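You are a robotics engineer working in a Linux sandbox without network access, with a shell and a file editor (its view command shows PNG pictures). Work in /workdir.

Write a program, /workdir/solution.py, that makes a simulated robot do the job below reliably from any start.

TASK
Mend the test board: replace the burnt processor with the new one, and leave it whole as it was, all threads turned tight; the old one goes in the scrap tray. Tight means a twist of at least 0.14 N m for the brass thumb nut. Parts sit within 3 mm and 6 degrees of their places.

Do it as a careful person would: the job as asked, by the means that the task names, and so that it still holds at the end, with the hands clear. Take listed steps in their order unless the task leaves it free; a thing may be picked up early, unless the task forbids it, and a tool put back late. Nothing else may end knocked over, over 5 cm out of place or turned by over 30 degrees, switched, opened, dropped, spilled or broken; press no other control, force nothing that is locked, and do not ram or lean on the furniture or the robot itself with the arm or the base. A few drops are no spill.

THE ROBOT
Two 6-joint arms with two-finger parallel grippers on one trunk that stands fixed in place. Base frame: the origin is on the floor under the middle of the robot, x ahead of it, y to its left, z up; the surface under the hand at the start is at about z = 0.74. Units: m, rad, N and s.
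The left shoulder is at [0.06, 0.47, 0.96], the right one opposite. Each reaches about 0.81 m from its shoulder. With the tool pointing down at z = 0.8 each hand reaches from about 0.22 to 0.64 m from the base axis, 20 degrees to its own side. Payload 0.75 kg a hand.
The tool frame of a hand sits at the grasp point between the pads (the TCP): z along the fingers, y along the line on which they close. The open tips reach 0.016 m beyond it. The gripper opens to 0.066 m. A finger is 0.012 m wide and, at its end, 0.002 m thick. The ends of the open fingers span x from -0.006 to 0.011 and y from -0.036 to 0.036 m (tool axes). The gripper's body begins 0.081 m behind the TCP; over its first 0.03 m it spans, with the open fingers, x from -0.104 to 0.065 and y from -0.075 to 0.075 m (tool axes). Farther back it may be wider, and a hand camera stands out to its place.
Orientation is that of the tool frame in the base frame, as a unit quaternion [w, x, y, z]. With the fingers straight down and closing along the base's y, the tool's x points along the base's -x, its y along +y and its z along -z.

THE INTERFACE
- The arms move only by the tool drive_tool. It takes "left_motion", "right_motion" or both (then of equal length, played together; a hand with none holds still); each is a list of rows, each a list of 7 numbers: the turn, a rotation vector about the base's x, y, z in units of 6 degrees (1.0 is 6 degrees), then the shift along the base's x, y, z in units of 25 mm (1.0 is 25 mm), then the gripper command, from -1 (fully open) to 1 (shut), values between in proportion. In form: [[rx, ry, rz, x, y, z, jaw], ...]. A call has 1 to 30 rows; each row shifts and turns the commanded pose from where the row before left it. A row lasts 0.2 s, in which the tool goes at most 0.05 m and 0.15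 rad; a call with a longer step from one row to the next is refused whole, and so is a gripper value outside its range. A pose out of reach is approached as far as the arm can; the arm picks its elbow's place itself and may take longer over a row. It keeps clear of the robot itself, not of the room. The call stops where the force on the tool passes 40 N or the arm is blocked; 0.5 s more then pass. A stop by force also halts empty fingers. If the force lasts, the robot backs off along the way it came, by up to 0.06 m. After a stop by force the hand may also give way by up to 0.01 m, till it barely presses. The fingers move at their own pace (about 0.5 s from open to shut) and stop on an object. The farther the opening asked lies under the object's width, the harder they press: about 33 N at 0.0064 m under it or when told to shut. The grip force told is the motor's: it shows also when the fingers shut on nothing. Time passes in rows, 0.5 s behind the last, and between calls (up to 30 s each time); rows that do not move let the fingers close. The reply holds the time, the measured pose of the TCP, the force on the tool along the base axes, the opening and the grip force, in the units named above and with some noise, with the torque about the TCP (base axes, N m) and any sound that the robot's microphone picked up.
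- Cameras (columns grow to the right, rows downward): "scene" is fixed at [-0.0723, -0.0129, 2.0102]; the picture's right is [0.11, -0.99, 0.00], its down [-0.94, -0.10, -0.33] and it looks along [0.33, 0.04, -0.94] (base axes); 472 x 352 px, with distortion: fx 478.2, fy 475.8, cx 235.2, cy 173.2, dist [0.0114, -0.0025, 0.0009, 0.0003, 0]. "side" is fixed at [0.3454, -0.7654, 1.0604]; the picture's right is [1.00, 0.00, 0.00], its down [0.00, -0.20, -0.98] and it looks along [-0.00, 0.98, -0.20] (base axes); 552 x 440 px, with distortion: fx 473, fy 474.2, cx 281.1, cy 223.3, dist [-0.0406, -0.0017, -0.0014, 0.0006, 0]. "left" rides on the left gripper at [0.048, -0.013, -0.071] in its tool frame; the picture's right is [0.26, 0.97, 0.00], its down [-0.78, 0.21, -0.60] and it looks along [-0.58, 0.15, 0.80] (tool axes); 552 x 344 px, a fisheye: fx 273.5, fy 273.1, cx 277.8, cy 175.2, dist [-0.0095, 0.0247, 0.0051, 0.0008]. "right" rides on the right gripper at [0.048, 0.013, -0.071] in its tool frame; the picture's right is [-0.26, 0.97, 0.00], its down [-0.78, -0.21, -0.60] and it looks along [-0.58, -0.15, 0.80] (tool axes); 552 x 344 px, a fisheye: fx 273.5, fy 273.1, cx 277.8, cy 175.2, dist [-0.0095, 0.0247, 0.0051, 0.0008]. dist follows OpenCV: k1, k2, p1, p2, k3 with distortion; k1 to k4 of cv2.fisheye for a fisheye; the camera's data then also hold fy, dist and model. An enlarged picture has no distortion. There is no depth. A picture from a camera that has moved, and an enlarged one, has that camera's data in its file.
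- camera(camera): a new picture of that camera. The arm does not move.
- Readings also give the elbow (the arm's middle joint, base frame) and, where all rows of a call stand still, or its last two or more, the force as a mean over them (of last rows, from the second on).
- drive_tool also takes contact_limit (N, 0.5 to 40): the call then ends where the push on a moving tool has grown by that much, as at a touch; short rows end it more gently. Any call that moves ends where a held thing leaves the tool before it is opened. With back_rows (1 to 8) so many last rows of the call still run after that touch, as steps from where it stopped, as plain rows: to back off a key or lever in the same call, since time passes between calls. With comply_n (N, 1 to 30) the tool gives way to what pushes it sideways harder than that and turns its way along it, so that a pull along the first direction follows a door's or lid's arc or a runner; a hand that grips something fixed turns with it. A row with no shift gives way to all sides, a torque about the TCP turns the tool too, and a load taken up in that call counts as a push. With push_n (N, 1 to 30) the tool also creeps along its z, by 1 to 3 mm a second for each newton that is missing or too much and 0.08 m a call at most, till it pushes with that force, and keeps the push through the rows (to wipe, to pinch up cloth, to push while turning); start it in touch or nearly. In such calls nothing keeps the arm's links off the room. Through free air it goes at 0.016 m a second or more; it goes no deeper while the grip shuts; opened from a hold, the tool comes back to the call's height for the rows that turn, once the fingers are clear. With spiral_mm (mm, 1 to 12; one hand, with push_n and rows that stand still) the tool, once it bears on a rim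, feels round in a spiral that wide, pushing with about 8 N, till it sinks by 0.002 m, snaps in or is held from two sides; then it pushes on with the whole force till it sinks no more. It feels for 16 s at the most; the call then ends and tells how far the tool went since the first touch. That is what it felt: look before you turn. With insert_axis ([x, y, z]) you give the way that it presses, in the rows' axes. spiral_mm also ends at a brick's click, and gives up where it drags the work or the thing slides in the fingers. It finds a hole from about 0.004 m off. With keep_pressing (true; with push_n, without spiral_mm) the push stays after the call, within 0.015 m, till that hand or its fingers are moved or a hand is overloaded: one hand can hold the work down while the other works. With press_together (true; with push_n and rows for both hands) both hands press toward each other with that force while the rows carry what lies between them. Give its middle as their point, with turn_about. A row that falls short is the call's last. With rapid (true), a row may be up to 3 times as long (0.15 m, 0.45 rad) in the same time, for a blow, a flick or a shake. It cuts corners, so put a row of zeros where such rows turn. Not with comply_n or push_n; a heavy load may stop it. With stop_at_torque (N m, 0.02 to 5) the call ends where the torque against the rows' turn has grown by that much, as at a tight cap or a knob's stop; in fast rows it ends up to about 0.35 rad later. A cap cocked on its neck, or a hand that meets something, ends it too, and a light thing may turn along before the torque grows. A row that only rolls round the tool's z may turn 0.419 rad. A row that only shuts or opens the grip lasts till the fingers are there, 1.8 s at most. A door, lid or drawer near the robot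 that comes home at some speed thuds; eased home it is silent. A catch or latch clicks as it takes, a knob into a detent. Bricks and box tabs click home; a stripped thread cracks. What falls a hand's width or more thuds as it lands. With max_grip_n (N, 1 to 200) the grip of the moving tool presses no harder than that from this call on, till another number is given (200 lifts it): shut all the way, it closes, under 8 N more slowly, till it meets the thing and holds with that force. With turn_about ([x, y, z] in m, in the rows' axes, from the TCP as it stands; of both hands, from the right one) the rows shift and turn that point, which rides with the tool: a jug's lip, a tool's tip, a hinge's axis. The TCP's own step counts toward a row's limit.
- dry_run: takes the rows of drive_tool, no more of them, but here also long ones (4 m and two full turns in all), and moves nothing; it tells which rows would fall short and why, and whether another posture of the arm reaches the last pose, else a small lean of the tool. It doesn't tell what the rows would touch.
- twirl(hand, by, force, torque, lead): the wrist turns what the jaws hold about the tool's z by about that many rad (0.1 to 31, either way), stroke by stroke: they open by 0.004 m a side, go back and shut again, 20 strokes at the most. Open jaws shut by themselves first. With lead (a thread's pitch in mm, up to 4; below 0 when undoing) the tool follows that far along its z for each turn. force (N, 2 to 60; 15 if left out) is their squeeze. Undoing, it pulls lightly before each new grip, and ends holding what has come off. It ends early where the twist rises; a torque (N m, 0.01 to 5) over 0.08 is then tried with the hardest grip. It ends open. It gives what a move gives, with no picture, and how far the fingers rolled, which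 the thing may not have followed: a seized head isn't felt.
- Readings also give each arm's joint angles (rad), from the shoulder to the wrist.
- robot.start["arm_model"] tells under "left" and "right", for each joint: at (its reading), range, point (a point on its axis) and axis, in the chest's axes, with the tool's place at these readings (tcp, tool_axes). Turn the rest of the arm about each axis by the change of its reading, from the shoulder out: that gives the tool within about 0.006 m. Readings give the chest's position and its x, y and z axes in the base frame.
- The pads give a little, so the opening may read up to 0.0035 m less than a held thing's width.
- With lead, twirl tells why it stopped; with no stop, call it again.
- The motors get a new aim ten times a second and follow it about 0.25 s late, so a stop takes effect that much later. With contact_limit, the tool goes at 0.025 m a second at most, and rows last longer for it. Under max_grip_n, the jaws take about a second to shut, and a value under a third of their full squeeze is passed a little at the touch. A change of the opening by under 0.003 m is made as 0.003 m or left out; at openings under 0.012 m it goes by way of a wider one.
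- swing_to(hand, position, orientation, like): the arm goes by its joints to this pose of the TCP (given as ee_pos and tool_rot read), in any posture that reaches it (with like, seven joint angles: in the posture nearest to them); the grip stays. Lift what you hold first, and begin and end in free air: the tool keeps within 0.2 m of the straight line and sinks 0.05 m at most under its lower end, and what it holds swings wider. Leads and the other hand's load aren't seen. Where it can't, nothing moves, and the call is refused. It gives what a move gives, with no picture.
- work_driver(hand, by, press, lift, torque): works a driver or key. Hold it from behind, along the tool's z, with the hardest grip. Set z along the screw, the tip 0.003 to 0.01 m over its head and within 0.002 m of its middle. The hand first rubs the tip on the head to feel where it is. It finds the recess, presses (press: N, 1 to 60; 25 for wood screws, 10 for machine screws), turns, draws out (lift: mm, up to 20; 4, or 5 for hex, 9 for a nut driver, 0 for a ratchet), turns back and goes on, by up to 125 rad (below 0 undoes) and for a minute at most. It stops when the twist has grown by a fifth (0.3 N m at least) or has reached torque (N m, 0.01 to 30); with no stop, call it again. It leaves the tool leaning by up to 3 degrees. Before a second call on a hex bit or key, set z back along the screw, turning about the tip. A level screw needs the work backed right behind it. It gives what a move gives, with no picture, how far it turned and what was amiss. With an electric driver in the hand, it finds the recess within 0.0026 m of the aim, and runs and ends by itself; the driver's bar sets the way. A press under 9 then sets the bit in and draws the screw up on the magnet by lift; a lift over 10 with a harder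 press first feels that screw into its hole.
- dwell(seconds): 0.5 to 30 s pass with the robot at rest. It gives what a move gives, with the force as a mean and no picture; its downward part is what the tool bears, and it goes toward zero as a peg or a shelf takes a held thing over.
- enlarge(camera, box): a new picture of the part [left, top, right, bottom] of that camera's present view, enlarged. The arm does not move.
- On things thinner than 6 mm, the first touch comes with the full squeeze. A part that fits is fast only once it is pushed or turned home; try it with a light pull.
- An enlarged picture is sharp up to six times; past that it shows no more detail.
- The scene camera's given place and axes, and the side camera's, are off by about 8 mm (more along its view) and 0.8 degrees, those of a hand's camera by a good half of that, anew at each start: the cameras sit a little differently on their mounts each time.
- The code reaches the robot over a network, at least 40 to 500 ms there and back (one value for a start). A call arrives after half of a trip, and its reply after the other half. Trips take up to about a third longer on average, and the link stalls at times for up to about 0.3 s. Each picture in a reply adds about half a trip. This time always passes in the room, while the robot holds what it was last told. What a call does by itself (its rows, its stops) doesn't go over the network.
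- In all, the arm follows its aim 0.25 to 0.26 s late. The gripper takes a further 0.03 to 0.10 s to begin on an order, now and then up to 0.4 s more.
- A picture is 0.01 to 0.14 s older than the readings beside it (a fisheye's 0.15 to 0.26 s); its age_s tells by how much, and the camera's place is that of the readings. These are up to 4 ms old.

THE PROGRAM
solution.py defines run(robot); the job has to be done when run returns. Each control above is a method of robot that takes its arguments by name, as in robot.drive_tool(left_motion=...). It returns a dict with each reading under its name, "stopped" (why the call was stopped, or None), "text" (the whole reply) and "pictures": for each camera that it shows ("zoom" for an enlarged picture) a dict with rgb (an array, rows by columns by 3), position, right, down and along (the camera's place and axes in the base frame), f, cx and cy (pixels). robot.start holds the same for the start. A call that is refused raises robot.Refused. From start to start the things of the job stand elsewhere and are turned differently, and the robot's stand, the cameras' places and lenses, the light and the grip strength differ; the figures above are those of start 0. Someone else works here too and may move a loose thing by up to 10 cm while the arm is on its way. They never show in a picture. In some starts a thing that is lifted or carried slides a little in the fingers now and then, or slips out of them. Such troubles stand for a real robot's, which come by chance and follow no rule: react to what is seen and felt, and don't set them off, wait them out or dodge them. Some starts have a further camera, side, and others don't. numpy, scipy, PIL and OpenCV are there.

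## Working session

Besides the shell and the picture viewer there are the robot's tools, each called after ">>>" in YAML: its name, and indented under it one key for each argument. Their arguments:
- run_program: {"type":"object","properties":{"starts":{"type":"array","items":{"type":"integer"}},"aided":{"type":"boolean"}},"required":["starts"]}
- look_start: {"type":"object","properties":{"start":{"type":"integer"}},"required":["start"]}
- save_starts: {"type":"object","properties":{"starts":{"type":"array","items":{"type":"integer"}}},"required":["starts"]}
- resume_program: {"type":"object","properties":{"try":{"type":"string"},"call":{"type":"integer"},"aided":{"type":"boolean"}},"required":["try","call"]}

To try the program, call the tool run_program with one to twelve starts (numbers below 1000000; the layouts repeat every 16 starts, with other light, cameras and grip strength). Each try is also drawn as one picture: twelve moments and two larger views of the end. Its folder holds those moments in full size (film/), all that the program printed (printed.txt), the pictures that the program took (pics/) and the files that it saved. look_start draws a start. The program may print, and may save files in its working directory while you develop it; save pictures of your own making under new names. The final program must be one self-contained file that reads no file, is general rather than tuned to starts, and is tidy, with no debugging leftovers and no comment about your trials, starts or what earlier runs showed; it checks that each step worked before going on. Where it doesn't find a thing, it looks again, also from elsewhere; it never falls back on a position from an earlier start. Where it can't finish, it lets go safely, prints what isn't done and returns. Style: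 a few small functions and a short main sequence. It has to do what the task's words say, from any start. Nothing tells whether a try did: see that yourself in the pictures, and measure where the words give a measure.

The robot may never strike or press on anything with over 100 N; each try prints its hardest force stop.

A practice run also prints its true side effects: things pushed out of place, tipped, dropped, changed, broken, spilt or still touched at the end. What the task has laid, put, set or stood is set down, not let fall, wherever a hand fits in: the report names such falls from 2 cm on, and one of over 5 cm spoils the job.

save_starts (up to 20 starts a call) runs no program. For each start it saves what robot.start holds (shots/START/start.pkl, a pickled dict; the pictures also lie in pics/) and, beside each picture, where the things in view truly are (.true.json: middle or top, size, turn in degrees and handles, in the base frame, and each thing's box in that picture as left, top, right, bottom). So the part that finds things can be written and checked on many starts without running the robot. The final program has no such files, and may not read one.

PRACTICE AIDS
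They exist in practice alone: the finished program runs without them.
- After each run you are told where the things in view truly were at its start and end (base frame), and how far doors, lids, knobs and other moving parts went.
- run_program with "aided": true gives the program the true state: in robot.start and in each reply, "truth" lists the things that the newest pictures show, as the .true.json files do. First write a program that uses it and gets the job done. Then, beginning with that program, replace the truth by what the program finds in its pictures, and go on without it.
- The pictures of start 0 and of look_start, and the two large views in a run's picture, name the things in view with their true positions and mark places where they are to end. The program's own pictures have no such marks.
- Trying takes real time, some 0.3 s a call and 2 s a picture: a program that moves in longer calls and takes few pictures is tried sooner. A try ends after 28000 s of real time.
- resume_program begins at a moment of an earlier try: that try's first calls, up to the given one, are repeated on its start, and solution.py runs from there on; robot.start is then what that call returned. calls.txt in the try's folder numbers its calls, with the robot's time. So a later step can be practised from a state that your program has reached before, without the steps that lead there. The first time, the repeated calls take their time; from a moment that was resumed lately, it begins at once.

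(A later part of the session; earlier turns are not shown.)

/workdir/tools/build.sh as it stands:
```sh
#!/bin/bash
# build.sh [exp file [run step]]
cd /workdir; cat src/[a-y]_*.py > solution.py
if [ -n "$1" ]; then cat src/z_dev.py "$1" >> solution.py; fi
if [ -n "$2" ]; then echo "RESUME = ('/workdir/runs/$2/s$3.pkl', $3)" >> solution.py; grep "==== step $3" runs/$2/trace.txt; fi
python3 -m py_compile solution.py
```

```bash
cd /workdir && cat src/f_job.py
```

```text
# ---------------------------------------------------------------- the job

TILES = [upright(x, y, TABLE) for y in (-0.2, 0, 0.2, -0.4) for x in (-0.13, 0.03)]
MAT = grid(upright(-0.04, 0, TABLE), 0.36, 1.5 * MM)
ATTEMPTS = 10


class Job:
    """The steps of the repair. Each begins by looking where its part is, so that it can be tried again."""

    def __init__(self, robot):
        self.robot = robot
        self.bench = Bench(robot)
        self.hands = [Hand(robot, side, self.bench) for side in ("left", "right")]
        self.tray = Tray("scrap tray", TILES[1])
        self.nuts = [Nut(name, stud, self.tray) for name, stud in zip(("left nut", "right nut"), STUDS)]
        self.block = Block("finned block", SEAT)
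        self.bar = Bar("clamp bar", SEAT @ SLOT)
        self.burnt = Chip("burnt processor", SOCKET, burnt=True)
        self.fresh = Chip("new processor", TILES[0], burnt=False)
        self.block_place = self.spare = None
        self.bench.parts = [*self.nuts, self.block, self.burnt, self.fresh, self.tray]

    def take_stock(self):
        for hand in self.hands:
            hand.swing(hand.lead(hand.solve(hand.resting_place())))
        self.bench.map_board()
        self.find(self.fresh)
        self.find(self.tray)
        offset = self.use(self.nearest_hand(STUDS[0])).error[6:9].copy()
        self.bench.base = nudged(self.bench.base, offset)
        for hand in self.hands:
            hand.error[6:9] -= offset * hand.ready
        self.block_place = self.set_aside(self.block, [self.nearest_hand(SEAT)], (-0.14, 0.04))

    def clear_view(self, but=None):
        for hand in self.hands:
            if hand is not but and apart(hand.pose(), hand.resting_place()) > 0.03:
                hand.rise()
                hand.travel(hand.resting_place())

    def nearest_hand(self, pose):
        """In a near tie it is the hand of that side of the board, which leans clear of the block."""
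        return min(self.hands, key=lambda hand: hand.distance(pose[:3, 3]) - 0.1 * hand.sign * pose[1, 3])

    def other(self, hand):
        return self.hands[hand is self.hands[0]]

    def use(self, hand):
        self.clear_view(but=hand)
        if not hand.ready:
            hand.calibrate()
        return hand

    def look_from_afar(self, tile):
        self.clear_view()
        return self.bench.zoom(carry(tile, cuboid(0.28, 0.28, 0, 0)))

    def look_by_hand(self, tile):
        hand = self.use(self.nearest_hand(tile))
        hand.hover(downward(*tile[:2, 3], 0, np.pi) @ frame((-0.04, 0, 0)), 0.95)
        return hand.snap(hand.box_round(carry(tile, cylinder(0.16, 0, 0))))

    def sightings(self, part, look, tile):
        """Where a look at a tile shows the part, nearest first, apart from its twin and from known decoys."""
        view = look(tile)
        twins = [twin.ground() for twin in self.bench.parts if type(twin) is type(part) and twin is not part]
        others = [at_height(other, tile[2, 3], (view.pose - other)[:3, 3]) for other in twins + part.decoys]
        return sorted((pose for pose in part.sight(view, grid(tile, 0.14, 0.5 * MM)) if self.bench.bears(pose)
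                       and all(apart(part.ground(pose), other) > 0.018 for other in others)),
                      key=lambda pose: apart(part.ground(pose), tile))

    def guesses(self, part, look):
        """Where the part may be, and within what distance: at its last place, or wherever something like it shows."""
        yield part.ground(), 6 * MM
        for tile in (at_height(part.ground(), TABLE), *TILES):
            for pose in self.sightings(part, look, tile):
                yield part.ground(pose), 0.02

    def find(self, part):
        """Look for a part with the fixed camera, then with the hands, until it shows in the middle of a picture."""
        if isinstance(part, Nut):
            self.find(self.tray)
        for look in (self.look_from_afar, self.look_by_hand):
            for place, within in self.guesses(part, look):
                seen = self.sightings(part, look, place)
                if seen and apart(part.ground(seen[0]), place) < within:
                    part.pose = seen[0]
                    return
        part.decoys.clear()
        raise Trouble(f"the {part.name} is nowhere to be seen")

    def survey(self):
        """How much bare mat there is round each place."""
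        self.clear_view()
        room = free_room(self.bench.zoom(MAT[::480, ::480].reshape(-1, 3)), MAT)
        return np.where(MAT[..., 0] < 0.1, room, 0)

    def best_place(self, room, outline, hands, near):
        """The place where all points of an outline lie on bare mat, within reach of these hands, and its worth."""
        margin = np.min([np.roll(room, -np.rint(point / (1.5 * MM)).astype(int), (0, 1)) for point in outline], 0)
        beyond = np.max([abs(hand.distance(MAT) - 0.425) for hand in hands], 0) - 0.145
        worth = np.minimum(margin, 0.03) - 0.04 * norm(MAT[..., :2] - near, axis=-1) - 0.5 * np.maximum(beyond, 0)
        worth[(margin < 0.008) | (beyond > 0.05) | (MAT[..., 0] > 0.02)] = -np.inf
        worth[self.bench.ahead(MAT) < 0.085] = -np.inf
        return upright(*MAT.reshape(-1, 3)[worth.argmax()]), worth.max()

    def set_aside(self, part, hands, near):
        """Choose where a part goes to wait, or when something goes wrong; nuts leave room for the block."""
        room = self.survey()
        if isinstance(part, Nut):
            room = np.minimum(room, norm((MAT - self.block_place[:3, 3]) * (1, 0.6, 0), axis=-1) - 0.045)
        self.spare, worth = self.best_place(room, part.outline, hands, near)
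        if worth == -np.inf:
            raise Trouble(f"there is no room for the {part.name}")
        return self.spare

    def turning_place(self, part, hand):
        """A hand, this one if it may be, and a place on the mat where it can lean over a part to tip it."""
        room = self.survey()
        mat = cv2.convexHull(MAT[room > 0][:, :2].astype(np.float32))
        free = (room > 0.025) & (self.bench.ahead(MAT) > 0.085) & (MAT[..., 0] < 0.05)
        spots = sorted(MAT[::14, ::14][free[::14, ::14]], key=lambda spot: norm(spot - part.pose[:3, 3]))
        for hand, spot, yaw in product((hand, self.other(hand)), spots, np.arange(0, 360, 15) * DEG):
            place = upright(*spot, yaw)
            wrist = carry(place, (-0.15, 0, 0))[:2].tolist()
            if cv2.pointPolygonTest(mat, wrist, False) > 0 and hand.can_topple(part, place):
                return hand, place
        raise Trouble(f"there is no room to turn the {part.name} over")

    def hand_over(self, part, taker):
        """Have the other hand lay a part on the mat where this one reaches it, if there is such a place."""
        try:
            place = part.laid(self.set_aside(part, self.hands, part.pose[:2, 3]))
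        except Trouble:
            return
        giver = self.use(self.other(taker))
        giver.pick(part, place)
        giver.park(place)
        self.find(part)

    def fetch(self, part, hand, target):
        self.find(part)
        own, others = (arm.lean_for(part.pose @ part.grips[0]) for arm in (hand, self.other(hand)))
        if own > others + 2 * DEG or sum(part.misses.values()) % 4 == 3 and others < 15 * DEG:
            self.hand_over(part, hand)
        self.spare = part.ground()
        if on_board(part.pose) or isinstance(part, Chip):
            self.set_aside(part, [hand], part.pose[:2, 3])
        self.use(hand).pick(part, target)

    def inspect(self, part, hand):
        self.use(hand).spot(part, hand.rolled(downward(*part.ground()[:2, 3], HOVER), 0))

    def find_nut(self, nut, stud):
        """Near its stud, only a close look tells whether a nut is on it."""
        self.find(nut)
        if apart(nut.pose, stud) < 0.07:
            self.inspect(nut, self.nearest_hand(stud))

    def take_off_nut(self, nut, stud):
        self.find_nut(nut, stud)
        hand = self.nearest_hand(nut.pose)
        place = self.set_aside(nut, [hand], (-0.06, 2.5 * stud[1, 3]))
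        if on_stud(nut.pose):
            self.use(hand).reach_for(nut, stud, -STROKE)
            hand.unscrew(nut)
        elif on_board(nut.pose):
            self.use(hand).pick(nut, place)
        if hand.part:
            hand.park(nut.laid(place))

    def take_off_block(self):
        self.find(self.block)
        if on_board(self.block.pose):
            hand = self.nearest_hand(SEAT)
            place = self.set_aside(self.block, [hand], self.block_place[:2, 3])
            self.use(hand).pick(self.block, place)
            hand.park(place)

    def scrap_chip(self):
        self.find(self.tray)
        self.find(self.burnt)
        if apart(self.burnt.pose, self.tray.pose) < 0.035:
            return
        hand = self.nearest_hand(self.burnt.pose)
        if hand.distance(self.tray.pose[:3, 3]) > 0.68:
            hand = self.nearest_hand(self.tray.pose)

        def place():
            middle = upright(*self.tray.pose[:2, 3], TRAY_FLOOR, wrapped(yaw_of(self.tray.pose), np.pi / 2))
            return self.burnt.laid(nudged(middle, -0.012 * hand.outward(middle)))

        self.fetch(self.burnt, hand, place())
        hand.carry_to(place())
        self.tray.pose = hand.examine(self.tray, self.tray.pose, (6, 6, 3), (1, 1, 3))
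        hand.park(place(), TRAY_FLOOR)
        self.find(self.tray)
        self.find(self.burnt)
        if apart(self.burnt.pose, self.tray.pose) > 0.035:
            raise Trouble("the burnt processor is not in the tray")

    def fit_chip(self):
        hand = self.nearest_hand(SOCKET)
        self.find(self.fresh)
        if self.fresh.tipping():
            self.inspect(self.fresh, self.nearest_hand(self.fresh.pose))
        if self.fresh.tipping():
            self.stand_up(self.fresh, hand)
        self.fetch(self.fresh, hand, SOCKET)
        if self.fresh.tipping():
            raise Trouble("the new processor lies upside down")
        hand.carry_to(SOCKET)
        hand.line_up(SOCKET, SOCKET[2, 3] + 11 * MM)
        hand.set_down(SOCKET, SOCKET[2, 3])
        hand.locate()
        self.fresh.pose = hand.examine(self.fresh, SOCKET, (2, 2, 2), (4, 4, 3))
        check_place(self.fresh, SOCKET, 1.3 * MM, 3 * DEG)

    def fit_block(self):
        """Thread the bar on its studs first, then shift the block along it into its guides."""
        hand = self.nearest_hand(SEAT)
        self.fetch(self.block, hand, SEAT)
        hand.lift()
        hand.check_hold()
        slid = self.bar.slide(hand.view_of(self.bar, self.block.pose @ SLOT, 0.02), self.block.pose @ SLOT)
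        threading = SEAT @ upright(0, -slid, 0)
        hand.carry_to(threading)
        hand.line_up(threading, SEAT[2, 3] + 30 * MM)
        hand.lower(hand.resting(threading, SEAT[2, 3] + 11 * MM), 0, self.block)
        if abs(slid) > 1.5 * MM:
            hand.line_up(SEAT, SEAT[2, 3] + 11 * MM)
        hand.set_down(SEAT, SEAT[2, 3])
        hand.locate()
        self.block.pose = hand.examine(self.block, SEAT)
        self.bar.pose = hand.examine(self.bar, SEAT @ SLOT, (0.5, 3, 6), (2, 0.3, 0.5))
        check_place(self.block, SEAT, 2 * MM, 2.5 * DEG)
        check_place(self.bar, SEAT @ SLOT, 3 * MM, 3 * DEG)

    def stand_up(self, part, hand):
        """Right a fallen part: taken aslant and set down after half a roll, it settles on its next side."""
        hand, place = self.turning_place(part, hand)
        for tipping in np.arange(part.tipping(), 0.1, -part.topple):
            self.fetch(part, hand, part.laid(place))
            self.spare = place
            hand.park(part.laid(place))
            hand.pick(part, part.toppled(place, tipping), [part.grip(tipping - part.leans[0])])
            hand.park(part.toppled(place, tipping))

    def fit_nut(self, nut, stud):
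        """Run a nut down to just over the bar: tightened alone, it would tip the bar and the block."""
        hand = self.nearest_hand(stud)
        fallen = nut.tipping()
        self.find_nut(nut, stud)
        if (fallen or nut.tipping()) and not on_stud(nut.pose):
            self.stand_up(nut, hand)
        if on_stud(nut.pose):
            self.use(hand).reach_for(nut, stud, STROKE)
            hand.close_on(nut)
            hand.comes_off(nut)
        else:
            self.fetch(nut, hand, stud)
            if nut.tipping():
                raise Trouble(f"the {nut.name} has fallen over")
        if hand.part:
            hand.carry_to(stud)
            hand.start_thread(stud)
        hand.screw_down(nut, BAR_TOP + 0.5 * MM)
        self.check_nut(hand, nut, stud)

    def tighten_nut(self, nut, stud):
        hand = self.use(self.nearest_hand(stud))
        hand.reach_for(nut, stud, STROKE)
        hand.screw_down(nut)
        self.check_nut(hand, nut, stud)

    def check_nut(self, hand, nut, stud):
        hand.locate()
        nut.pose = hand.examine(nut, stud, (0.5, 0.5, 4))
        check_place(nut, stud, 2.8 * MM, 5 * DEG)

    def recover(self):
        """Set down what is held, open the fingers and get clear."""
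        for hand in self.hands:
            if hand.holds():
                hand.lift()
                here = hand.part.pose
                hand.convey(nudged(hand.pose(), np.r_[(self.spare - here)[:2, 3], 0]))
                hand.sink(raised(hand.pose(), TABLE - 0.015 - hand.lowest(hand.pose())))
                hand.part.pose = level(hand.pose() @ hand.hold)
            if hand.pose()[2, 3] < HOVER - 0.01:
                hand.let_go()
                hand.settle()

    def persist(self, step, fresh=True):
        """Try a step again and again, each time from a safe state; tells whether it worked."""
        for attempt in range(ATTEMPTS):
            try:
                if attempt or not fresh:
                    self.recover()
                step()
                return True
            except Exception as trouble:
                print("Trouble:", trouble)
        return False

    def steps(self):
        left, right = zip(self.nuts, STUDS)
        return [("find the parts", self.take_stock),
                ("take off the left nut", lambda: self.take_off_nut(*left)),
                ("take off the right nut", lambda: self.take_off_nut(*right)),
                ("take off the finned block with its bar", self.take_off_block),
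                ("put the burnt processor in the scrap tray", self.scrap_chip),
                ("fit the new processor", self.fit_chip),
                ("fit the finned block with its bar", self.fit_block),
                ("fit the left nut", lambda: self.fit_nut(*left)),
                ("fit the right nut", lambda: self.fit_nut(*right)),
                ("tighten the right nut", lambda: self.tighten_nut(*right)),
                ("tighten the left nut", lambda: self.tighten_nut(*left)),
                ("check that the right nut is still tight", lambda: self.tighten_nut(*right)),
                ("take the hands away", self.clear_view)]


def check_place(part, goal, shift, tilt):
    if norm(gap(goal, part.pose)[3:]) > shift or tilt_of(part.pose) > tilt:
        raise Trouble(f"the {part.name} does not sit in its place")


def run(robot):
    job = Job(robot)
    steps = job.steps()
    while steps and job.persist(steps[0][1]):
        steps.pop(0)
    if steps:
        job.persist(job.clear_view, fresh=False)
        print("Not done:", "; ".join(name for name, _ in steps))
```

```bash
cd /workdir && tools/build.sh exp/topple.py && cat src/d_parts.py
```

```text
# ---------------------------------------------------------------- the parts

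BAR_TOP = 0.778
STUD_TOP = 0.784
STUDS = [upright(0, 0.06, BAR_TOP), upright(0, -0.06, BAR_TOP)]
SOCKET = upright(0, 0, 0.759)
SEAT = upright(0, 0, 0.763)
SLOT = frame((0, 0, 6 * MM))
TRAY_FLOOR = 0.744
LANE = -0.064  # the x at which the processors pass the studs
FIXTURES = [cuboid(length, width, TABLE, top) + (x, y, 0) for x, y, length, width, top in (
    (0, 0, 4, 4, TABLE), (0, 0, 0.2, 0.2, 0.746), (0, 0, PCB_SIDE, PCB_SIDE, PCB),  # bench, plate, circuit board
    (-0.067, 0, 0.019, 0.148, 0.762), (0.056, 0, 0.012, 0.1, 0.764), (0.077, 0, 0.024, 0.156, 0.776),  # its fittings
    *((x, y, 0.011, 0.011, 0.771) for x in (-0.029, 0.029) for y in (-0.029, 0.029)),  # the block's guides
    *((0, y, 0.006, 0.006, STUD_TOP) for y in (-0.06, 0.06)))]


def on_board(pose):
    return abs(pose[:2, 3]).max() < 0.11


def on_stud(pose):
    return min(apart(pose, stud) for stud in STUDS) < 5 * MM


def log_colours(rgb):
    return 100 * np.moveaxis(np.log(np.maximum(rgb, 0) + 10), -1, 0)


def greenness(rgb):
    red, green, blue = log_colours(rgb)
    return np.maximum(green - np.maximum(red, blue), 0)


def yellowness(rgb):
    red, green, blue = log_colours(rgb)
    return np.maximum(np.minimum(red, green) - blue, 0)


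def brassiness(rgb):
    """Yellowness that allows for glare, in which brass turns pale."""
    return yellowness(rgb) * np.interp(rgb[..., :2].min(-1), (200, 240), (1, 3))


def lightness(rgb):
    return log_colours(rgb).mean(0)


def steepness(rgb, sigma):
    return np.max([np.hypot(*np.gradient(blurred(colour, sigma))) for colour in log_colours(rgb)], 0)


def best_match(image, pattern):
    """How well a pattern fits an image at best, and the row and column of its middle there."""
    scores = cv2.matchTemplate(np.float32(image), np.float32(pattern), cv2.TM_CCOEFF_NORMED)
    _, top, _, (col, row) = cv2.minMaxLoc(scores)
    return top, (row + pattern.shape[0] // 2, col + pattern.shape[1] // 2)


class Part:
    """A loose thing. Its frame lies in the middle of its underside; pose is where it was last seen.

    A fallen one is tipped about its y axis: by a quarter turn it lies on its side, by half a turn on its head.
    To be seen, each kind gives sight(), and faces whose outlines are fitted to its tint, at a grain per pixel.
    To be taken, it gives grips (the tool's poses in its frame), its width there, and the opening to come with.
    """
    centre = np.eye(4)
    depth = stout = sink = 0.0
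    leeway, headroom, least_match, signs = 3.5 * MM, 14 * MM, 0.5, [1]
    sway, tilts = 8, [(0, 0, 0), (0.4, 0, 0), (-0.4, 0, 0), (0, 0.4, 0), (0, -0.4, 0)]

    def __init__(self, name, pose):
        self.name, self.pose = name, pose
        self.misses, self.decoys = Counter(), []

    def solids(self, pose):
        return [carry(pose, self.body)]

    def ground(self, pose=None):
        """The place on which it rests."""
        corners = carry(self.pose if pose is None else pose, self.body)
        return upright(*(corners.min(0) + corners.max(0))[:2] / 2, max(corners[:, 2].min(), TABLE))

    def tipping(self):
        return 0.0

    def tipped(self, place, tipping):
        """Its pose when it rests with its centre over this place."""
        pose = place @ frame(turn=(0, tipping, 0)) @ inv(self.centre)
        return raised(pose, place[2, 3] - carry(pose, self.body)[:, 2].min())

    def toppled(self, place, tipping):
        """Its pose when a hand that leaned to take it has rolled half a turn, and leans a little farther."""
        return self.tipped(place @ upright(0, 0, 0, np.pi), tipping - self.leans.sum())

    def laid(self, place):
        return self.tipped(place, self.tipping())

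    def handicap(self, choice):
        return self.misses[choice]

    def route(self, target):
        """To and from the board it goes round a corner: not over the tray, and squarely over the board's edge."""
        near, far = sorted((self.pose[:2, 3], target[:2, 3]), key=norm)
        corner = nudged(target, np.r_[(min(near[0], far[0]), near[1]) - target[:2, 3], 0])
        return [corner, target] if on_board(self.pose) != on_board(target) else [target]

    def singled_out(self, view):
        return view

    def patches(self, view, places, tint, level, size):
        """The poses of the patches that have a colour, and about this size, both below and above the part's middle."""
        mask = np.all([blurred(tint(view.flatten(places + (0, 0, self.middle + up))), 1.0) > level
                       for up in {-self.depth, self.depth}], 0)
        return [pose for pose, length, width, fill in blobs(mask, places, 5, self.stout)
                if abs(length - size[0]) < size[2] and abs(width - size[1]) < size[2] and fill > 0.6]

    def fit(self, view, pose, spread, axes, hidden):
        """The pose at which the part's edges fit the picture, within a spread along some axes, and how well they do."""
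        def moved(x):
            return axes @ frame(x[:3], x[3:]) @ inv(axes) @ pose

        view = view.scaled(norm(pose[:3, 3] - view.pose[:3, 3]) / view.focus[0] / self.grain)
        score = blurred(self.tint(self.singled_out(view).rgb), 1.0)
        score[cv2.dilate(view.silhouette(hidden), np.ones((7, 7))) > 0] = np.nan
        x, match = fit_outlines([sign * score for sign, _ in zip(cycle(self.signs), self.faces)],
                                lambda x: [view.project(carry(moved(x), face)) for face in self.faces],
                                np.multiply(spread, [MM] * 3 + [DEG] * 3), self.reaches)
        return moved(x), match


class Nut(Part):
    head, boss = cylinder(10.75 * MM, 8 * MM, 21 * MM), cylinder(5.5 * MM, 0, 8 * MM)
    centre = frame((0, 0, 14.5 * MM))
    body = np.r_[head, boss]
    middle, depth, top, radius = 14 * MM, 5 * MM, 21 * MM, 11 * MM
    grain, reaches = 0.25 * MM, (12, 7, 4, 2)
    outline = np.array([[0.0, 0.0]])
    width, opening, least_match = 20.5 * MM, 34 * MM, 0.38
    stout, sway, tilts = 7 * MM, 2, [(0, 0, 0)]
    leans, topple = np.radians([37, 47]), np.pi / 2

    def __init__(self, name, pose, tray):
        super().__init__(name, pose)
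        self.tray = tray

    def tint(self, rgb):
        return np.minimum(yellowness(rgb), 50) if self.lies() else rgb[..., :2].min(-1) - rgb[..., 2]

    def lies(self):
        return self.tipping() == np.pi / 2

    def tipping(self):
        return round(tilt_of(self.pose) / (np.pi / 2)) * np.pi / 2

    @property
    def faces(self):
        return [self.head, self.boss if self.lies() else self.head[24:] if self.tipping() else self.head[:24]]

    @property
    def sink(self):
        return 5 * MM if self.tipping() else 0.0

    @property
    def grips(self):
        if self.lies():
            return [self.grip(np.pi / 2, yaw * DEG, lean * DEG) for yaw in (0, 180, 90, 270) for lean in (0, 25, -25)]
        return [self.grip(self.tipping(), yaw * DEG) for yaw in range(0, 360, 45)]

    def handicap(self, choice):
        """A lying nut is taken aslant, or by its ends, only where there is no room beside it."""
        return self.misses[choice] + self.lies() * (0.7 * (choice % 3 > 0) + 1.2 * (choice > 5))

    def grip(self, tipping, yaw=0.0, lean=0.0):
        """The grip round the head in which the tool points down when the nut is tipped by this angle."""
        offset = (-3 * MM, 0, -11.5 * MM) if tipping else (0, 0, -9 * MM)
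        middle = self.centre @ frame(turn=(0, -tipping, 0)) @ downward(0, 0, 0, yaw)
        return middle @ frame(turn=(0, lean, 0)) @ frame(offset)

    def singled_out(self, view):
        """The picture without the tray, which is as yellow as the nut."""
        return view.without(view.silhouette(self.tray.solids(self.tray.pose)) > 0)

    def attitude(self, view, spot):
        """An upright nut shows its plain top; a fallen one is told by its silhouette."""
        face = lightness(view.flatten(grid(raised(spot, self.top), 6 * MM, MM / 4)))
        if on_stud(spot) or np.percentile(np.hypot(*np.gradient(blurred(face, 1))), 95) < 5.3:
            return spot
        near = view.silhouette([carry(spot, cylinder(17 * MM, 0, self.top))])
        mask = near & (blurred(yellowness(view.rgb), 1.5) > 20)
        middle = np.argwhere(mask).mean(0)

        def likeness(pose):
            drawn = view.silhouette([carry(pose, self.head), carry(pose, self.boss)])
            drawn = np.roll(drawn, np.rint(middle - np.argwhere(drawn).mean(0)).astype(int), (0, 1))
            return (mask & drawn).sum() / (mask | drawn).sum()

        lying = [self.tipped(spot @ upright(0, 0, 0, yaw) @ frame((2.5 * MM, 0, 0)), np.pi / 2)
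                 for yaw in np.arange(36) * 10 * DEG]
        return max([self.tipped(spot, np.pi), *lying], key=likeness)

    def sight(self, view, places):
        view = self.singled_out(view)
        return [self.attitude(view, upright(*patch[:3, 3], yaw_of(self.pose)))
                for patch in self.patches(view, places, brassiness, 35, (0.023, 0.021, 0.009))]


class Tray(Part):
    body = cuboid(0.110, 0.085, 0, 22 * MM)
    faces = [body]
    middle, depth, top, radius = 13 * MM, 7 * MM, 22 * MM, 70 * MM
    grain, reaches, stout = 0.8 * MM, (12, 7, 4, 2), 45 * MM
    tint = staticmethod(yellowness)

    def sight(self, view, places):
        return self.patches(view, places, lambda rgb: yellowness(rgb) + 2 * greenness(rgb), 40, (0.109, 0.084, 0.016))


class Chip(Part):
    """At yaw 0 its gold corner lies toward -x, +y, as it does in the socket."""
    rim = np.array([[x, y, z] for z in (0, 1.6)
                    for x, y in ((1, 1), (-0.5, 1), (-1, 0.5), (-1, -1), (1, -1))]) * (18.85, 18.85, 1) * MM
    lid = np.concatenate([cylinder(3.6 * MM, 1.6 * MM, 4.1 * MM)[::2] + corner
                          for corner in cuboid(22 * MM, 22 * MM, 0, 0)[:4]])
    back = cuboid(37.7 * MM, 37.7 * MM, 0, 1.6 * MM)
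    body = cuboid(38 * MM, 38 * MM, 0, 4.4 * MM)
    middle, top, radius = 1.6 * MM, 4.4 * MM, 27 * MM
    grain, reaches, signs = 0.18 * MM, (18, 10, 5, 2), [1, -1]
    outline = body[:4, :2] * 0.7
    sink, leeway, headroom = 5 * MM, 2 * MM, 8 * MM
    leans, topple = np.radians([42, 62]), np.pi
    tint = staticmethod(greenness)

    def __init__(self, name, pose, burnt):
        super().__init__(name, pose)
        self.burnt = burnt

    def tipping(self):
        return np.pi * (tilt_of(self.pose) > 60 * DEG)

    @property
    def faces(self):
        return [self.back] if self.tipping() else [self.rim, self.lid]

    @property
    def width(self):
        """It is held by its lid, or by its rim when it lies upside down."""
        return (36.6 if self.tipping() else 28) * MM

    @property
    def opening(self):
        return (44 if self.tipping() else 32.5) * MM

    @property
    def grips(self):
        return [self.grip(self.tipping(), yaw * DEG, lean * DEG) for yaw in (0, 90, 180, 270) for lean in (0, 30, -30)]

    def handicap(self, choice):
        """It is taken aslant only where there is no room above it."""
        return self.misses[choice] + (choice % 3 > 0)

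    def grip(self, tipping, yaw=0.0, lean=0.0):
        """The grip in which the tool points down when the processor is tipped by this angle."""
        tips = frame((-7 * MM * np.sin(tipping), 0, self.middle), (0, -tipping, 0)) @ downward(0, 0, 0, yaw)
        return tips @ frame(turn=(0, lean, 0)) @ frame(((10 * np.sin(lean) - 3) * MM, 0, -TIP))

    def route(self, target):
        """It goes between the guides and along the memory slots, rather than high over a stud."""
        ends = np.clip([self.pose[1, 3], target[1, 3]], -0.06, 0.06)
        bends = [nudged(target, (LANE - target[0, 3], y - target[1, 3], 0)) for y in ends]
        passes_stud = np.ptp(ends) > 0.02 and max(self.pose[0, 3], target[0, 3]) > LANE
        return [*bends, target] if passes_stud else [target]

    def scorched(self, view, pose):
        """A burnt lid is darker than the green rim round it, a new one brighter."""
        rim = view.flatten(grid(raised(pose, self.middle), 18 * MM, MM / 2))
        lid = view.flatten(grid(raised(pose, self.top), 12 * MM, MM))
        green = rim[greenness(rim) >= np.percentile(greenness(rim), 75)]
        return np.percentile(lid[..., 1], 20) < 0.9 * np.median(green[:, 1])

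    def keyed(self, view, pose):
        """The pose turned by the quarters that put the gold corner where it is seen."""
        def gold(turned):
            corner = grid(turned @ frame((-0.015, 0.015, MM)), 4 * MM, MM / 2)
            return np.percentile(yellowness(view.flatten(corner)), 90)

        return max((pose @ upright(0, 0, 0, quarter * np.pi / 2) for quarter in range(4)), key=gold)

    def sight(self, view, places):
        """Upside down, both processors are green all over."""
        found = []
        for level in (14, 8):
            for pose in self.patches(view, places, greenness, level, (0.038, 0.035, 0.011)):
                if np.median(greenness(view.flatten(grid(raised(pose, self.top), 9 * MM, MM)))) > 14:
                    yaw = yaw_of(self.pose) + wrapped(yaw_of(pose) - yaw_of(self.pose), np.pi / 2)
                    found.append(self.tipped(upright(*pose[:3, 3], yaw), np.pi))
                elif self.scorched(view, pose) == self.burnt:
                    found.append(self.keyed(view, pose))
            if found:
                break
        return found


class Block(Part):
    """At yaw 0 its fins and the slot for the bar run along y."""
    faces = [cuboid(1.3 * MM, 58 * MM, 34 * MM, 34 * MM)[:4] + (side * (7.7 + 3.44 * fin) * MM, 0, 0)
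             for side in (-1, 1) for fin in range(7)]
    body = cuboid(58 * MM, 58 * MM, 0, 34 * MM)
    middle, top, radius = 34 * MM, 34 * MM, 41 * MM
    grain, reaches, least_match = 0.22 * MM, (5, 3, 2), 0.62
    grips = [downward(0, 0, 32 * MM, yaw) @ frame((-2.5 * MM, 0, 0)) for yaw in (-np.pi / 2, np.pi / 2)]
    outline = np.r_[body[:4, :2], [[0, 0.06], [0, -0.06], [0, 0]]]
    width, opening = 57.4 * MM, OPEN
    tint = staticmethod(lightness)

    def solids(self, pose):
        return [carry(pose, self.body), carry(pose @ SLOT, Bar.body)]

    def sight(self, view, places):
        """Look for the fins' tops at their last height, then higher and lower, and from close by also tilted."""
        size, step = spacing(places), 0.05 * (view.pose[2, 3] - 0.78)
        ups = sorted(np.arange(-6, 7) * step, key=abs) if step < 0.02 else [0]
        top = upright(*places.mean((0, 1)) + (0, 0, self.top), yaw_of(self.pose))
        best = self.search(view, [raised(top, up) for up in ups if TABLE + self.top - step < top[2, 3] + up < 0.825],
                           len(places) // 2 * size, size, np.arange(-90, 90, 1.5))
        if best[0] < 0.7 and step < 0.02:
            tilted = [raised(best[1], up, (view.pose - best[1])[:3, 3]) @ frame(turn=np.multiply(tilt, share))
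                      for up, share, tilt in product(ups, (0.5, 1, 1.5), self.tilts[1:])]
            best = self.search(view, tilted, 0.062, size, (-3, 0, 3), best)
        return [best[1] @ frame((0, 0, -self.top))] if best[0] > 0.35 else []

    def search(self, view, planes, half, size, yaws, best=(-1, None)):
        """How well the two groups of fins fit at best on one of these planes, and their pose there."""
        across, along = (np.arange(-(reach // size), reach // size + 1) * size for reach in (0.017, 0.034))
        x, y = np.meshgrid(across, along, indexing="ij")
        group = np.float32(np.cos(x * 2 * np.pi / (3.44 * MM)) * (abs(x) < 0.013) * (abs(y) < 0.029))
        middle, shift = round(half / size), round(0.018 / size)
        for plane in planes:
            light = lightness(view.flatten(grid(plane, half, size)))
            ridges = np.clip(blurred(light, 0.3 * MM / size) - blurred(light, 1.4 * MM / size), -15, 15)
            for yaw in yaws:
                turned = cv2.warpAffine(ridges, cv2.getRotationMatrix2D((middle, middle), -yaw, 1), ridges.shape)
                scores = cv2.matchTemplate(grainy(turned, 1), group, cv2.TM_CCOEFF_NORMED)
                scores = blurred(cv2.dilate(scores, np.ones((9, 17))), 3)
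                _, score, _, (col, row) = cv2.minMaxLoc(np.minimum(scores[:-2 * shift], scores[2 * shift:]))
                if score > best[0]:
                    offset = (np.array([row + shift, col]) + np.array(group.shape) // 2 - middle) * size
                    best = score, plane @ upright(0, 0, 0, yaw * DEG) @ frame((*offset, 0))
            if best[0] > 0.7:
                break
        return best


class Bar(Part):
    """It rides loosely in the block's slot."""
    body = cuboid(13 * MM, 136 * MM, 0, 9 * MM)
    faces = [body]
    top, radius = 9 * MM, 69 * MM
    grain, reaches, least_match = 0.35 * MM, (12, 7, 4, 2), 0.25

    def tint(self, rgb):
        return -log_colours(rgb).max(0)

    def slide(self, view, pose):
        """How far it lies along the slot from this pose, told by the edges of its ends and holes."""
        places = grid(np.eye(4), 0.096, MM / 4)[358:411]
        flat = view.flatten(carry(pose @ frame((0, 0, self.top)), places))
        edges = np.minimum(steepness(flat, 2.5), 6) * cv2.erode(np.uint8(flat.any(-1)), np.ones((13, 13)))
        x, y, _ = np.moveaxis(abs(places[12:-12, 104:-104]), -1, 0) / MM
        likeness, place = best_match(edges, np.exp(-np.minimum(abs(y - 68), abs(np.hypot(x, y - 60) - 2.7)) ** 2))
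        if likeness < 0.35:
            raise Trouble(f"the {self.name} is not in its slot")
        return places[place][1]


def free_room(view, places):
    """For each place, how far it lies inside the bare mat round the board."""
    flat = view.flatten(places)
    _, labels = cv2.connectedComponents(np.uint8((steepness(flat, 1.0) < 3.5) & flat.any(-1)), connectivity=4)
    beside = labels[abs(abs(places[..., :2]).max(-1) - 0.115) < 0.008]
    mat = cv2.morphologyEx((labels == np.bincount(beside[beside > 0]).argmax()).astype(np.uint8),
                           cv2.MORPH_CLOSE, np.ones((3, 3)))
    return depths(np.pad(mat, 1))[1:-1, 1:-1] * spacing(places)
```

```bash
cd /workdir && cat src/e_hand.py
```

```text
# ---------------------------------------------------------------- handling

HOVER = 0.86
RESTS = 0.753  # the height of the other things on the mat
PITCH = 1 * MM
SNUG, TIGHT = 0.2, 0.3  # motor torques; the joint's friction takes up to a third of them
ROLL_STIFFNESS = 7.0


class Hand(Arm):
    """An arm that takes parts and sets them down; hold is the held part's pose in the tool frame."""
    part = hold = pinch = None

    def view_of(self, part, pose, margin):
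        return self.snap(self.box_round(carry(pose, cylinder(part.radius + margin, 0, part.top))))

    def fingers(self, pose, length=0.02):
        return [carry(pose, finger(self.width, side, length)) for side in (-1, 1)]

    def collision(self, part, pose, width, load=(), margin=1.5 * MM):
        """How far the fingers and their load must be raised to clear the board and the other parts."""
        sections = [carry(pose, finger(width, side, length * MM)[4:])
                    for side in (-1, 1) for length in (0, 5, 10, 20, 40)]
        others = [solid for other in self.bench.parts if other is not part for solid in other.solids(other.pose)]
        return overlap([*sections, *load], FIXTURES + others, margin)

    def at_ease(self, part, pose):
        """Whether the gripper is clear of all but a part, and the wrist is neither straight nor at its stop."""
        points = carry(pose, gripper(part.opening))
        headroom = [points[abs(points[:, :2]).max(1) < 0.09, 2] - 0.805] + [
            points[norm((points - other.pose[:3, 3])[:, :2], axis=1) < other.radius + 0.015, 2] - TABLE - other.top
            for other in self.bench.parts if other is not part]
        joints = self.exact(pose) if (np.concatenate(headroom) > 0.008).all() else None
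        return (joints is not None and joints[2] < 2.7 and joints[4] > 0.4 and abs(joints[5]) < STROKE
                and self.clearance(pose, part.opening) > 0.012)

    def can_topple(self, part, place):
        """Whether the hand is at ease as it comes aslant to a part, rolls half a turn with it, and draws back."""
        ends = [pose(place, np.pi) @ part.grip(np.pi - part.leans[0]) for pose in (part.tipped, part.toppled)]
        return (all(self.at_ease(part, end @ frame((0, 0, -back))) for back in (0, 0.08) for end in ends)
                and all(self.at_ease(part, raised(self.pose(joints), 0.02))
                        for joints in np.linspace(*map(self.exact, ends), 7)[1:-1]))

    def examine(self, part, pose, shift=(2, 2, 2), turn=(1, 1, 3)):
        """The part's pose, measured where it should be within so many mm and degrees."""
        return self.best_fit(part, [pose], (*shift, *turn), pose)

    def best_fit(self, part, guesses, spread, axes):
        view, best = self.view_of(part, guesses[0], 6 * MM), (None, 0)
        for guess in guesses:
            if best[1] < 0.88:
                fit = part.fit(view, guess, spread, axes, self.fingers(self.pose(), 0.06))
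                best = fit if fit[1] > best[1] + 0.03 else best
        if best[1] < part.least_match:
            raise Trouble(f"the {part.name} is not as it should be")
        return best[0]

    def spot(self, part, goal):
        """Measure a part near its last place from over the goal, if need be from other sides."""
        self.opening, last = part.opening, part.ground()
        for turn in (0, 1.3, -1.3):
            self.hover(nudged(goal, turn=(0, 0, turn)))
            seen = part.sight(self.view_of(part, part.pose, 0.025), grid(part.ground(), part.radius + 0.03, 0.4 * MM))
            if seen:
                part.pose = min(seen, key=lambda pose: apart(pose, part.pose))
                middle = part.pose @ frame((0, 0, part.middle))
                ray = (self.pose() @ self.mount - middle)[:3, 3]
                guesses = [raised(middle, up * MM, ray) @ frame(turn=tilt) @ frame((0, 0, -part.middle))
                           for up in (0, 14, -14, 28, 42) for tilt in part.tilts]
                with suppress(Trouble):
                    part.pose = level(self.best_fit(part, guesses, (5, 5, 9, part.sway, part.sway, 4), middle))
                    return part.decoys.clear()
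        part.decoys.append(last)
        raise Trouble(f"the {part.name} is not at its last place")

    def rise(self):
        if self.pose()[2, 3] < HOVER - 0.01:
            self.move(at_height(self.pose(), HOVER), 0.015)

    def hover(self, goal, height=HOVER):
        self.rise()
        self.travel(at_height(goal, height))
        self.locate()

    def rolled(self, goal, angle):
        """The goal within reach, with the last joint at this angle."""
        return self.pose(np.r_[self.exact(self.reaching(goal, 9 * MM))[:5], angle])

    def surround(self, part, grasp, way=UP):
        """Bring the open fingers round a part; grasp() gives the tool's pose for the part's latest one."""
        if abs(self.solve(grasp())[5] - self.joints[5]) > 0.5:
            self.hover(grasp())
        above = carry(part.pose, part.body)[:, 2].max() - np.min(self.fingers(grasp()), (0, 1))[2] + 7 * MM
        self.travel(at_height(grasp(), max(grasp()[2, 3] + above + 0.015, 0.825), way))
        self.move(raised(grasp(), above, way), 0.008)
        self.locate()
        part.pose = level(self.examine(part, part.pose))
        self.trim(raised(grasp(), above, way))
        self.lower(grasp(), part.sink, part, way)

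    def lower(self, goal, beyond, part, way=UP):
        self.sink(raised(goal, -beyond, way), way)
        if (self.pose() - goal)[:3, 3] @ way * np.sign(way[2]) > part.leeway:
            raise Trouble(f"something is in the way at the {part.name}")

    def close_on(self, part):
        self.relax(1.0)
        self.grip(0.0)
        self.pinch = self.width
        if abs(self.width - part.width) > 2.5 * MM:
            raise Trouble(f"the fingers missed the {part.name}")

    def strain(self, grasp):
        """How badly a pose of the tool suits: rolled far, out of reach, one finger low, near platform or bench."""
        lean = self.lean_for(grasp)
        if lean == np.inf:
            return 1000
        grasp = self.leaning(grasp, lean)
        body = carry(grasp, gripper(OPEN)[gripper(OPEN)[:, 2] < -0.05])
        return (self.exact(grasp)[5] ** 2 + lean / DEG / 2 + 25 * abs(grasp[2, 1])
                + 3 * max(8 - self.clearance(grasp, OPEN) / MM, 0) + max(0.8 - body[:, 2].min(), 0) / MM / 2)

    def pick(self, part, target, grips=None):
        """Take a part, in the grip that has room, suits the arm here and at the target, and has failed least."""
        def cost(option):
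            choice, grip = option
            return (self.strain(part.pose @ grip) + self.strain(target @ grip) + 12 * part.handicap(choice)
                    + 3 * max(self.collision(part, part.pose @ grip, part.opening) / MM, 0))

        grasp = part.pose @ min(enumerate(grips or part.grips), key=cost)[1]
        self.spot(part, downward(*grasp[:3, 3], yaw_of(grasp)))
        if isinstance(part, Nut) and on_stud(part.pose):
            raise Trouble(f"the {part.name} is on a stud")
        choice, grip = min(enumerate(grips or part.grips), key=cost)
        part.misses[choice] += 1
        self.surround(part, lambda: self.reaching(part.pose @ grip), (part.pose @ grip)[:3, 2])
        self.close_on(part)
        part.misses.clear()
        self.part, self.hold = part, inv(self.pose()) @ part.pose
        across = carry(self.hold, part.body)[:, 1]
        self.hold[1, 3] -= (across.min() + across.max()) / 2

    def resting(self, pose, height):
        """The tool's pose that holds the part over this pose, with the lowest of part and fingers at this height."""
        goal = self.reaching(at_height(pose, height) @ inv(self.hold), self.hold[2, 3])
        return raised(goal, height - self.lowest(goal))

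    def lowest(self, pose):
        return np.concatenate([carry(pose @ self.hold, self.part.body), *self.fingers(pose)])[:, 2].min()

    def holds(self):
        if self.part:
            self.part.pose = self.pose() @ self.hold
            if abs(self.width - self.pinch) > 3.5 * MM:
                self.part = None
        return self.part is not None

    def check_hold(self):
        """Make sure that the part is still held, and measure how it lies in the fingers."""
        part = self.part
        if not self.holds():
            raise Trouble(f"the {part.name} slipped from the fingers")
        slides = [nudged(part.pose, self.pose()[:3, 0] * sideways * MM - (0, 0, down * MM))
                  for down in (0, 3, 6, 9, 12) for sideways in (0, -4, 4)]
        part.pose = self.best_fit(part, slides, (3, 1, 3, 1, 4, 1), self.pose() @ frame((0, 0, 0.012)))
        self.hold = inv(self.pose()) @ part.pose

    def passing(self, pose):
        """The tool's height at which the held part passes over what lies below a pose."""
        wanting = self.collision(self.part, pose, self.width, self.part.solids(pose @ self.hold), 10 * MM)
        return pose[2, 3] + max(wanting, RESTS - self.lowest(pose)) + self.part.headroom

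    def lift(self):
        """Raise the held part; one that is stuck counts as not held."""
        goal, part, self.part = at_height(self.pose(), self.passing(self.pose())), self.part, None
        self.move(goal, 0.006)
        self.part = part

    def convey(self, goal):
        """Take the held part to over the goal, no higher than the things on the way ask for."""
        poses = self.line(goal, 0.012)
        ramps = 0.008 * abs(np.arange(len(poses)) - np.arange(len(poses))[:, None])
        heights = ([self.passing(pose) for pose in poses] - ramps).max(1)
        self.play([self.solve(at_height(pose, height)) for pose, height in zip(poses, heights)])
        self.settle()

    def carry_to(self, target):
        self.lift()
        self.check_hold()
        for place in self.part.route(target):
            self.convey(self.resting(place, BAR_TOP))
        self.locate()
        self.check_hold()

    def line_up(self, target, height):
        """Hold the part exactly over the target, at this height."""
        self.move(self.resting(target, height), 0.006)
        self.locate()
        self.check_hold()
        self.trim(self.resting(target, height))

    def set_down(self, target, height):
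        self.lower(self.resting(target, height), 6 * MM, self.part)
        self.part.pose = level(self.pose() @ self.hold)
        self.let_go()

    def park(self, target, height=TABLE):
        self.carry_to(target)
        self.move(self.resting(target, height + 8 * MM), 0.008)
        self.check_hold()
        self.set_down(target, height)

    def let_go(self):
        self.relax()
        self.grip(min(self.opening or self.width + 0.014, OPEN))
        self.part = None
        self.move(raised(self.pose(), 0.02, self.pose()[:3, 2]), 0.005)

    def comes_off(self, nut):
        """Pull until the gripped nut comes along or holds the hand back; tells whether it came."""
        before, aim = self.pose(), self.aim

        def risen():
            return self.pose()[2, 3] > before[2, 3] + 2.4 * MM

        for pull in (4.5, 7, 9.5):
            self.move(raised(before, pull * MM))
            if risen() or self.reply[self.side + "_force"][2] < -12:
                break
        if not risen():
            self.drive([aim])
        if risen():
            self.part, self.hold = nut, inv(before) @ nut.pose
        return risen()

    def reach_for(self, nut, stud, angle):
        """Bring the open fingers round a nut on its stud, with the last joint at this angle."""
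        def grasp():
            return self.rolled(at_height(stud, nut.pose[2, 3]) @ nut.grip(0), angle)

        self.spot(nut, grasp())
        self.surround(nut, grasp)
        nut.pose = at_height(stud, nut.pose[2, 3])

    def regrip(self, nut, angle):
        """Let go of a nut on its stud, roll back to this angle, measure its height and take it again."""
        self.relax()
        self.grip(31 * MM)
        self.roll(angle)
        self.swing(self.aim)
        self.locate()
        nut.pose = raised(nut.pose, 0.4 * (self.examine(nut, nut.pose, (0.2, 0.2, 4), (0.5, 0.5, 1)) - nut.pose)[2, 3])
        self.trim(self.rolled(nut.pose @ nut.grip(0), angle), 0.8 * MM, 2.5 * MM)
        self.close_on(nut)

    def turn(self, nut, angle):
        nut.pose = raised(nut.pose, PITCH * (angle - self.joints[5]) / 2 / np.pi)
        self.roll(angle, 0.17)

    def unscrew(self, nut):
        for _ in range(14):
            self.regrip(nut, -STROKE)
            self.turn(nut, STROKE)
            if self.comes_off(nut):
                return
        raise Trouble(f"the {nut.name} does not come off")

    def start_thread(self, stud):
        """Press the held nut on its stud and turn until it has caught."""
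        nut = self.part
        self.roll(STROKE)
        self.swing(self.aim)
        place = upright(*stud[:3, 3], yaw_of(self.pose() @ self.hold))
        self.line_up(place, STUD_TOP + 10 * MM)
        self.lower(self.resting(place, STUD_TOP), 6 * MM, nut)
        self.part, nut.pose = None, at_height(stud, STUD_TOP - PITCH)
        self.roll(-STROKE, 0.2)
        if self.comes_off(nut):
            raise Trouble(f"the {nut.name} does not catch its thread")

    def twist(self):
        """The clockwise torque on a nut, from the reading and from how far the last joint trails."""
        return (self.reply[self.side + "_torque"][2] + ROLL_STIFFNESS * (self.joints[5] - self.aim[5])) / 2

    def screw_down(self, nut, floor=0.0):
        """Turn a nut down to this height, or until it is tight or the fingers keep slipping round it."""
        snug = 0
        for _ in range(16):
            self.regrip(nut, STROKE)
            for angle in np.linspace(STROKE, -STROKE, 19 if nut.pose[2, 3] < BAR_TOP + 2 * MM else 5)[1:]:
                self.turn(nut, angle)
                snug = snug + 1 if self.twist() > SNUG else 0
                if nut.pose[2, 3] < floor or snug >= (3 if self.twist() > TIGHT else 10):
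                    return self.let_go()
                if snug and snug % 2 == 0 or self.width < self.pinch - 0.6 * MM:
                    break
        raise Trouble(f"the {nut.name} does not get tight")


def level(pose):
    """The pose without its tilt, if that is too small to be real."""
    return upright(*pose[:3, 3], yaw_of(pose)) if tilt_of(pose) < 4 * DEG else pose
```

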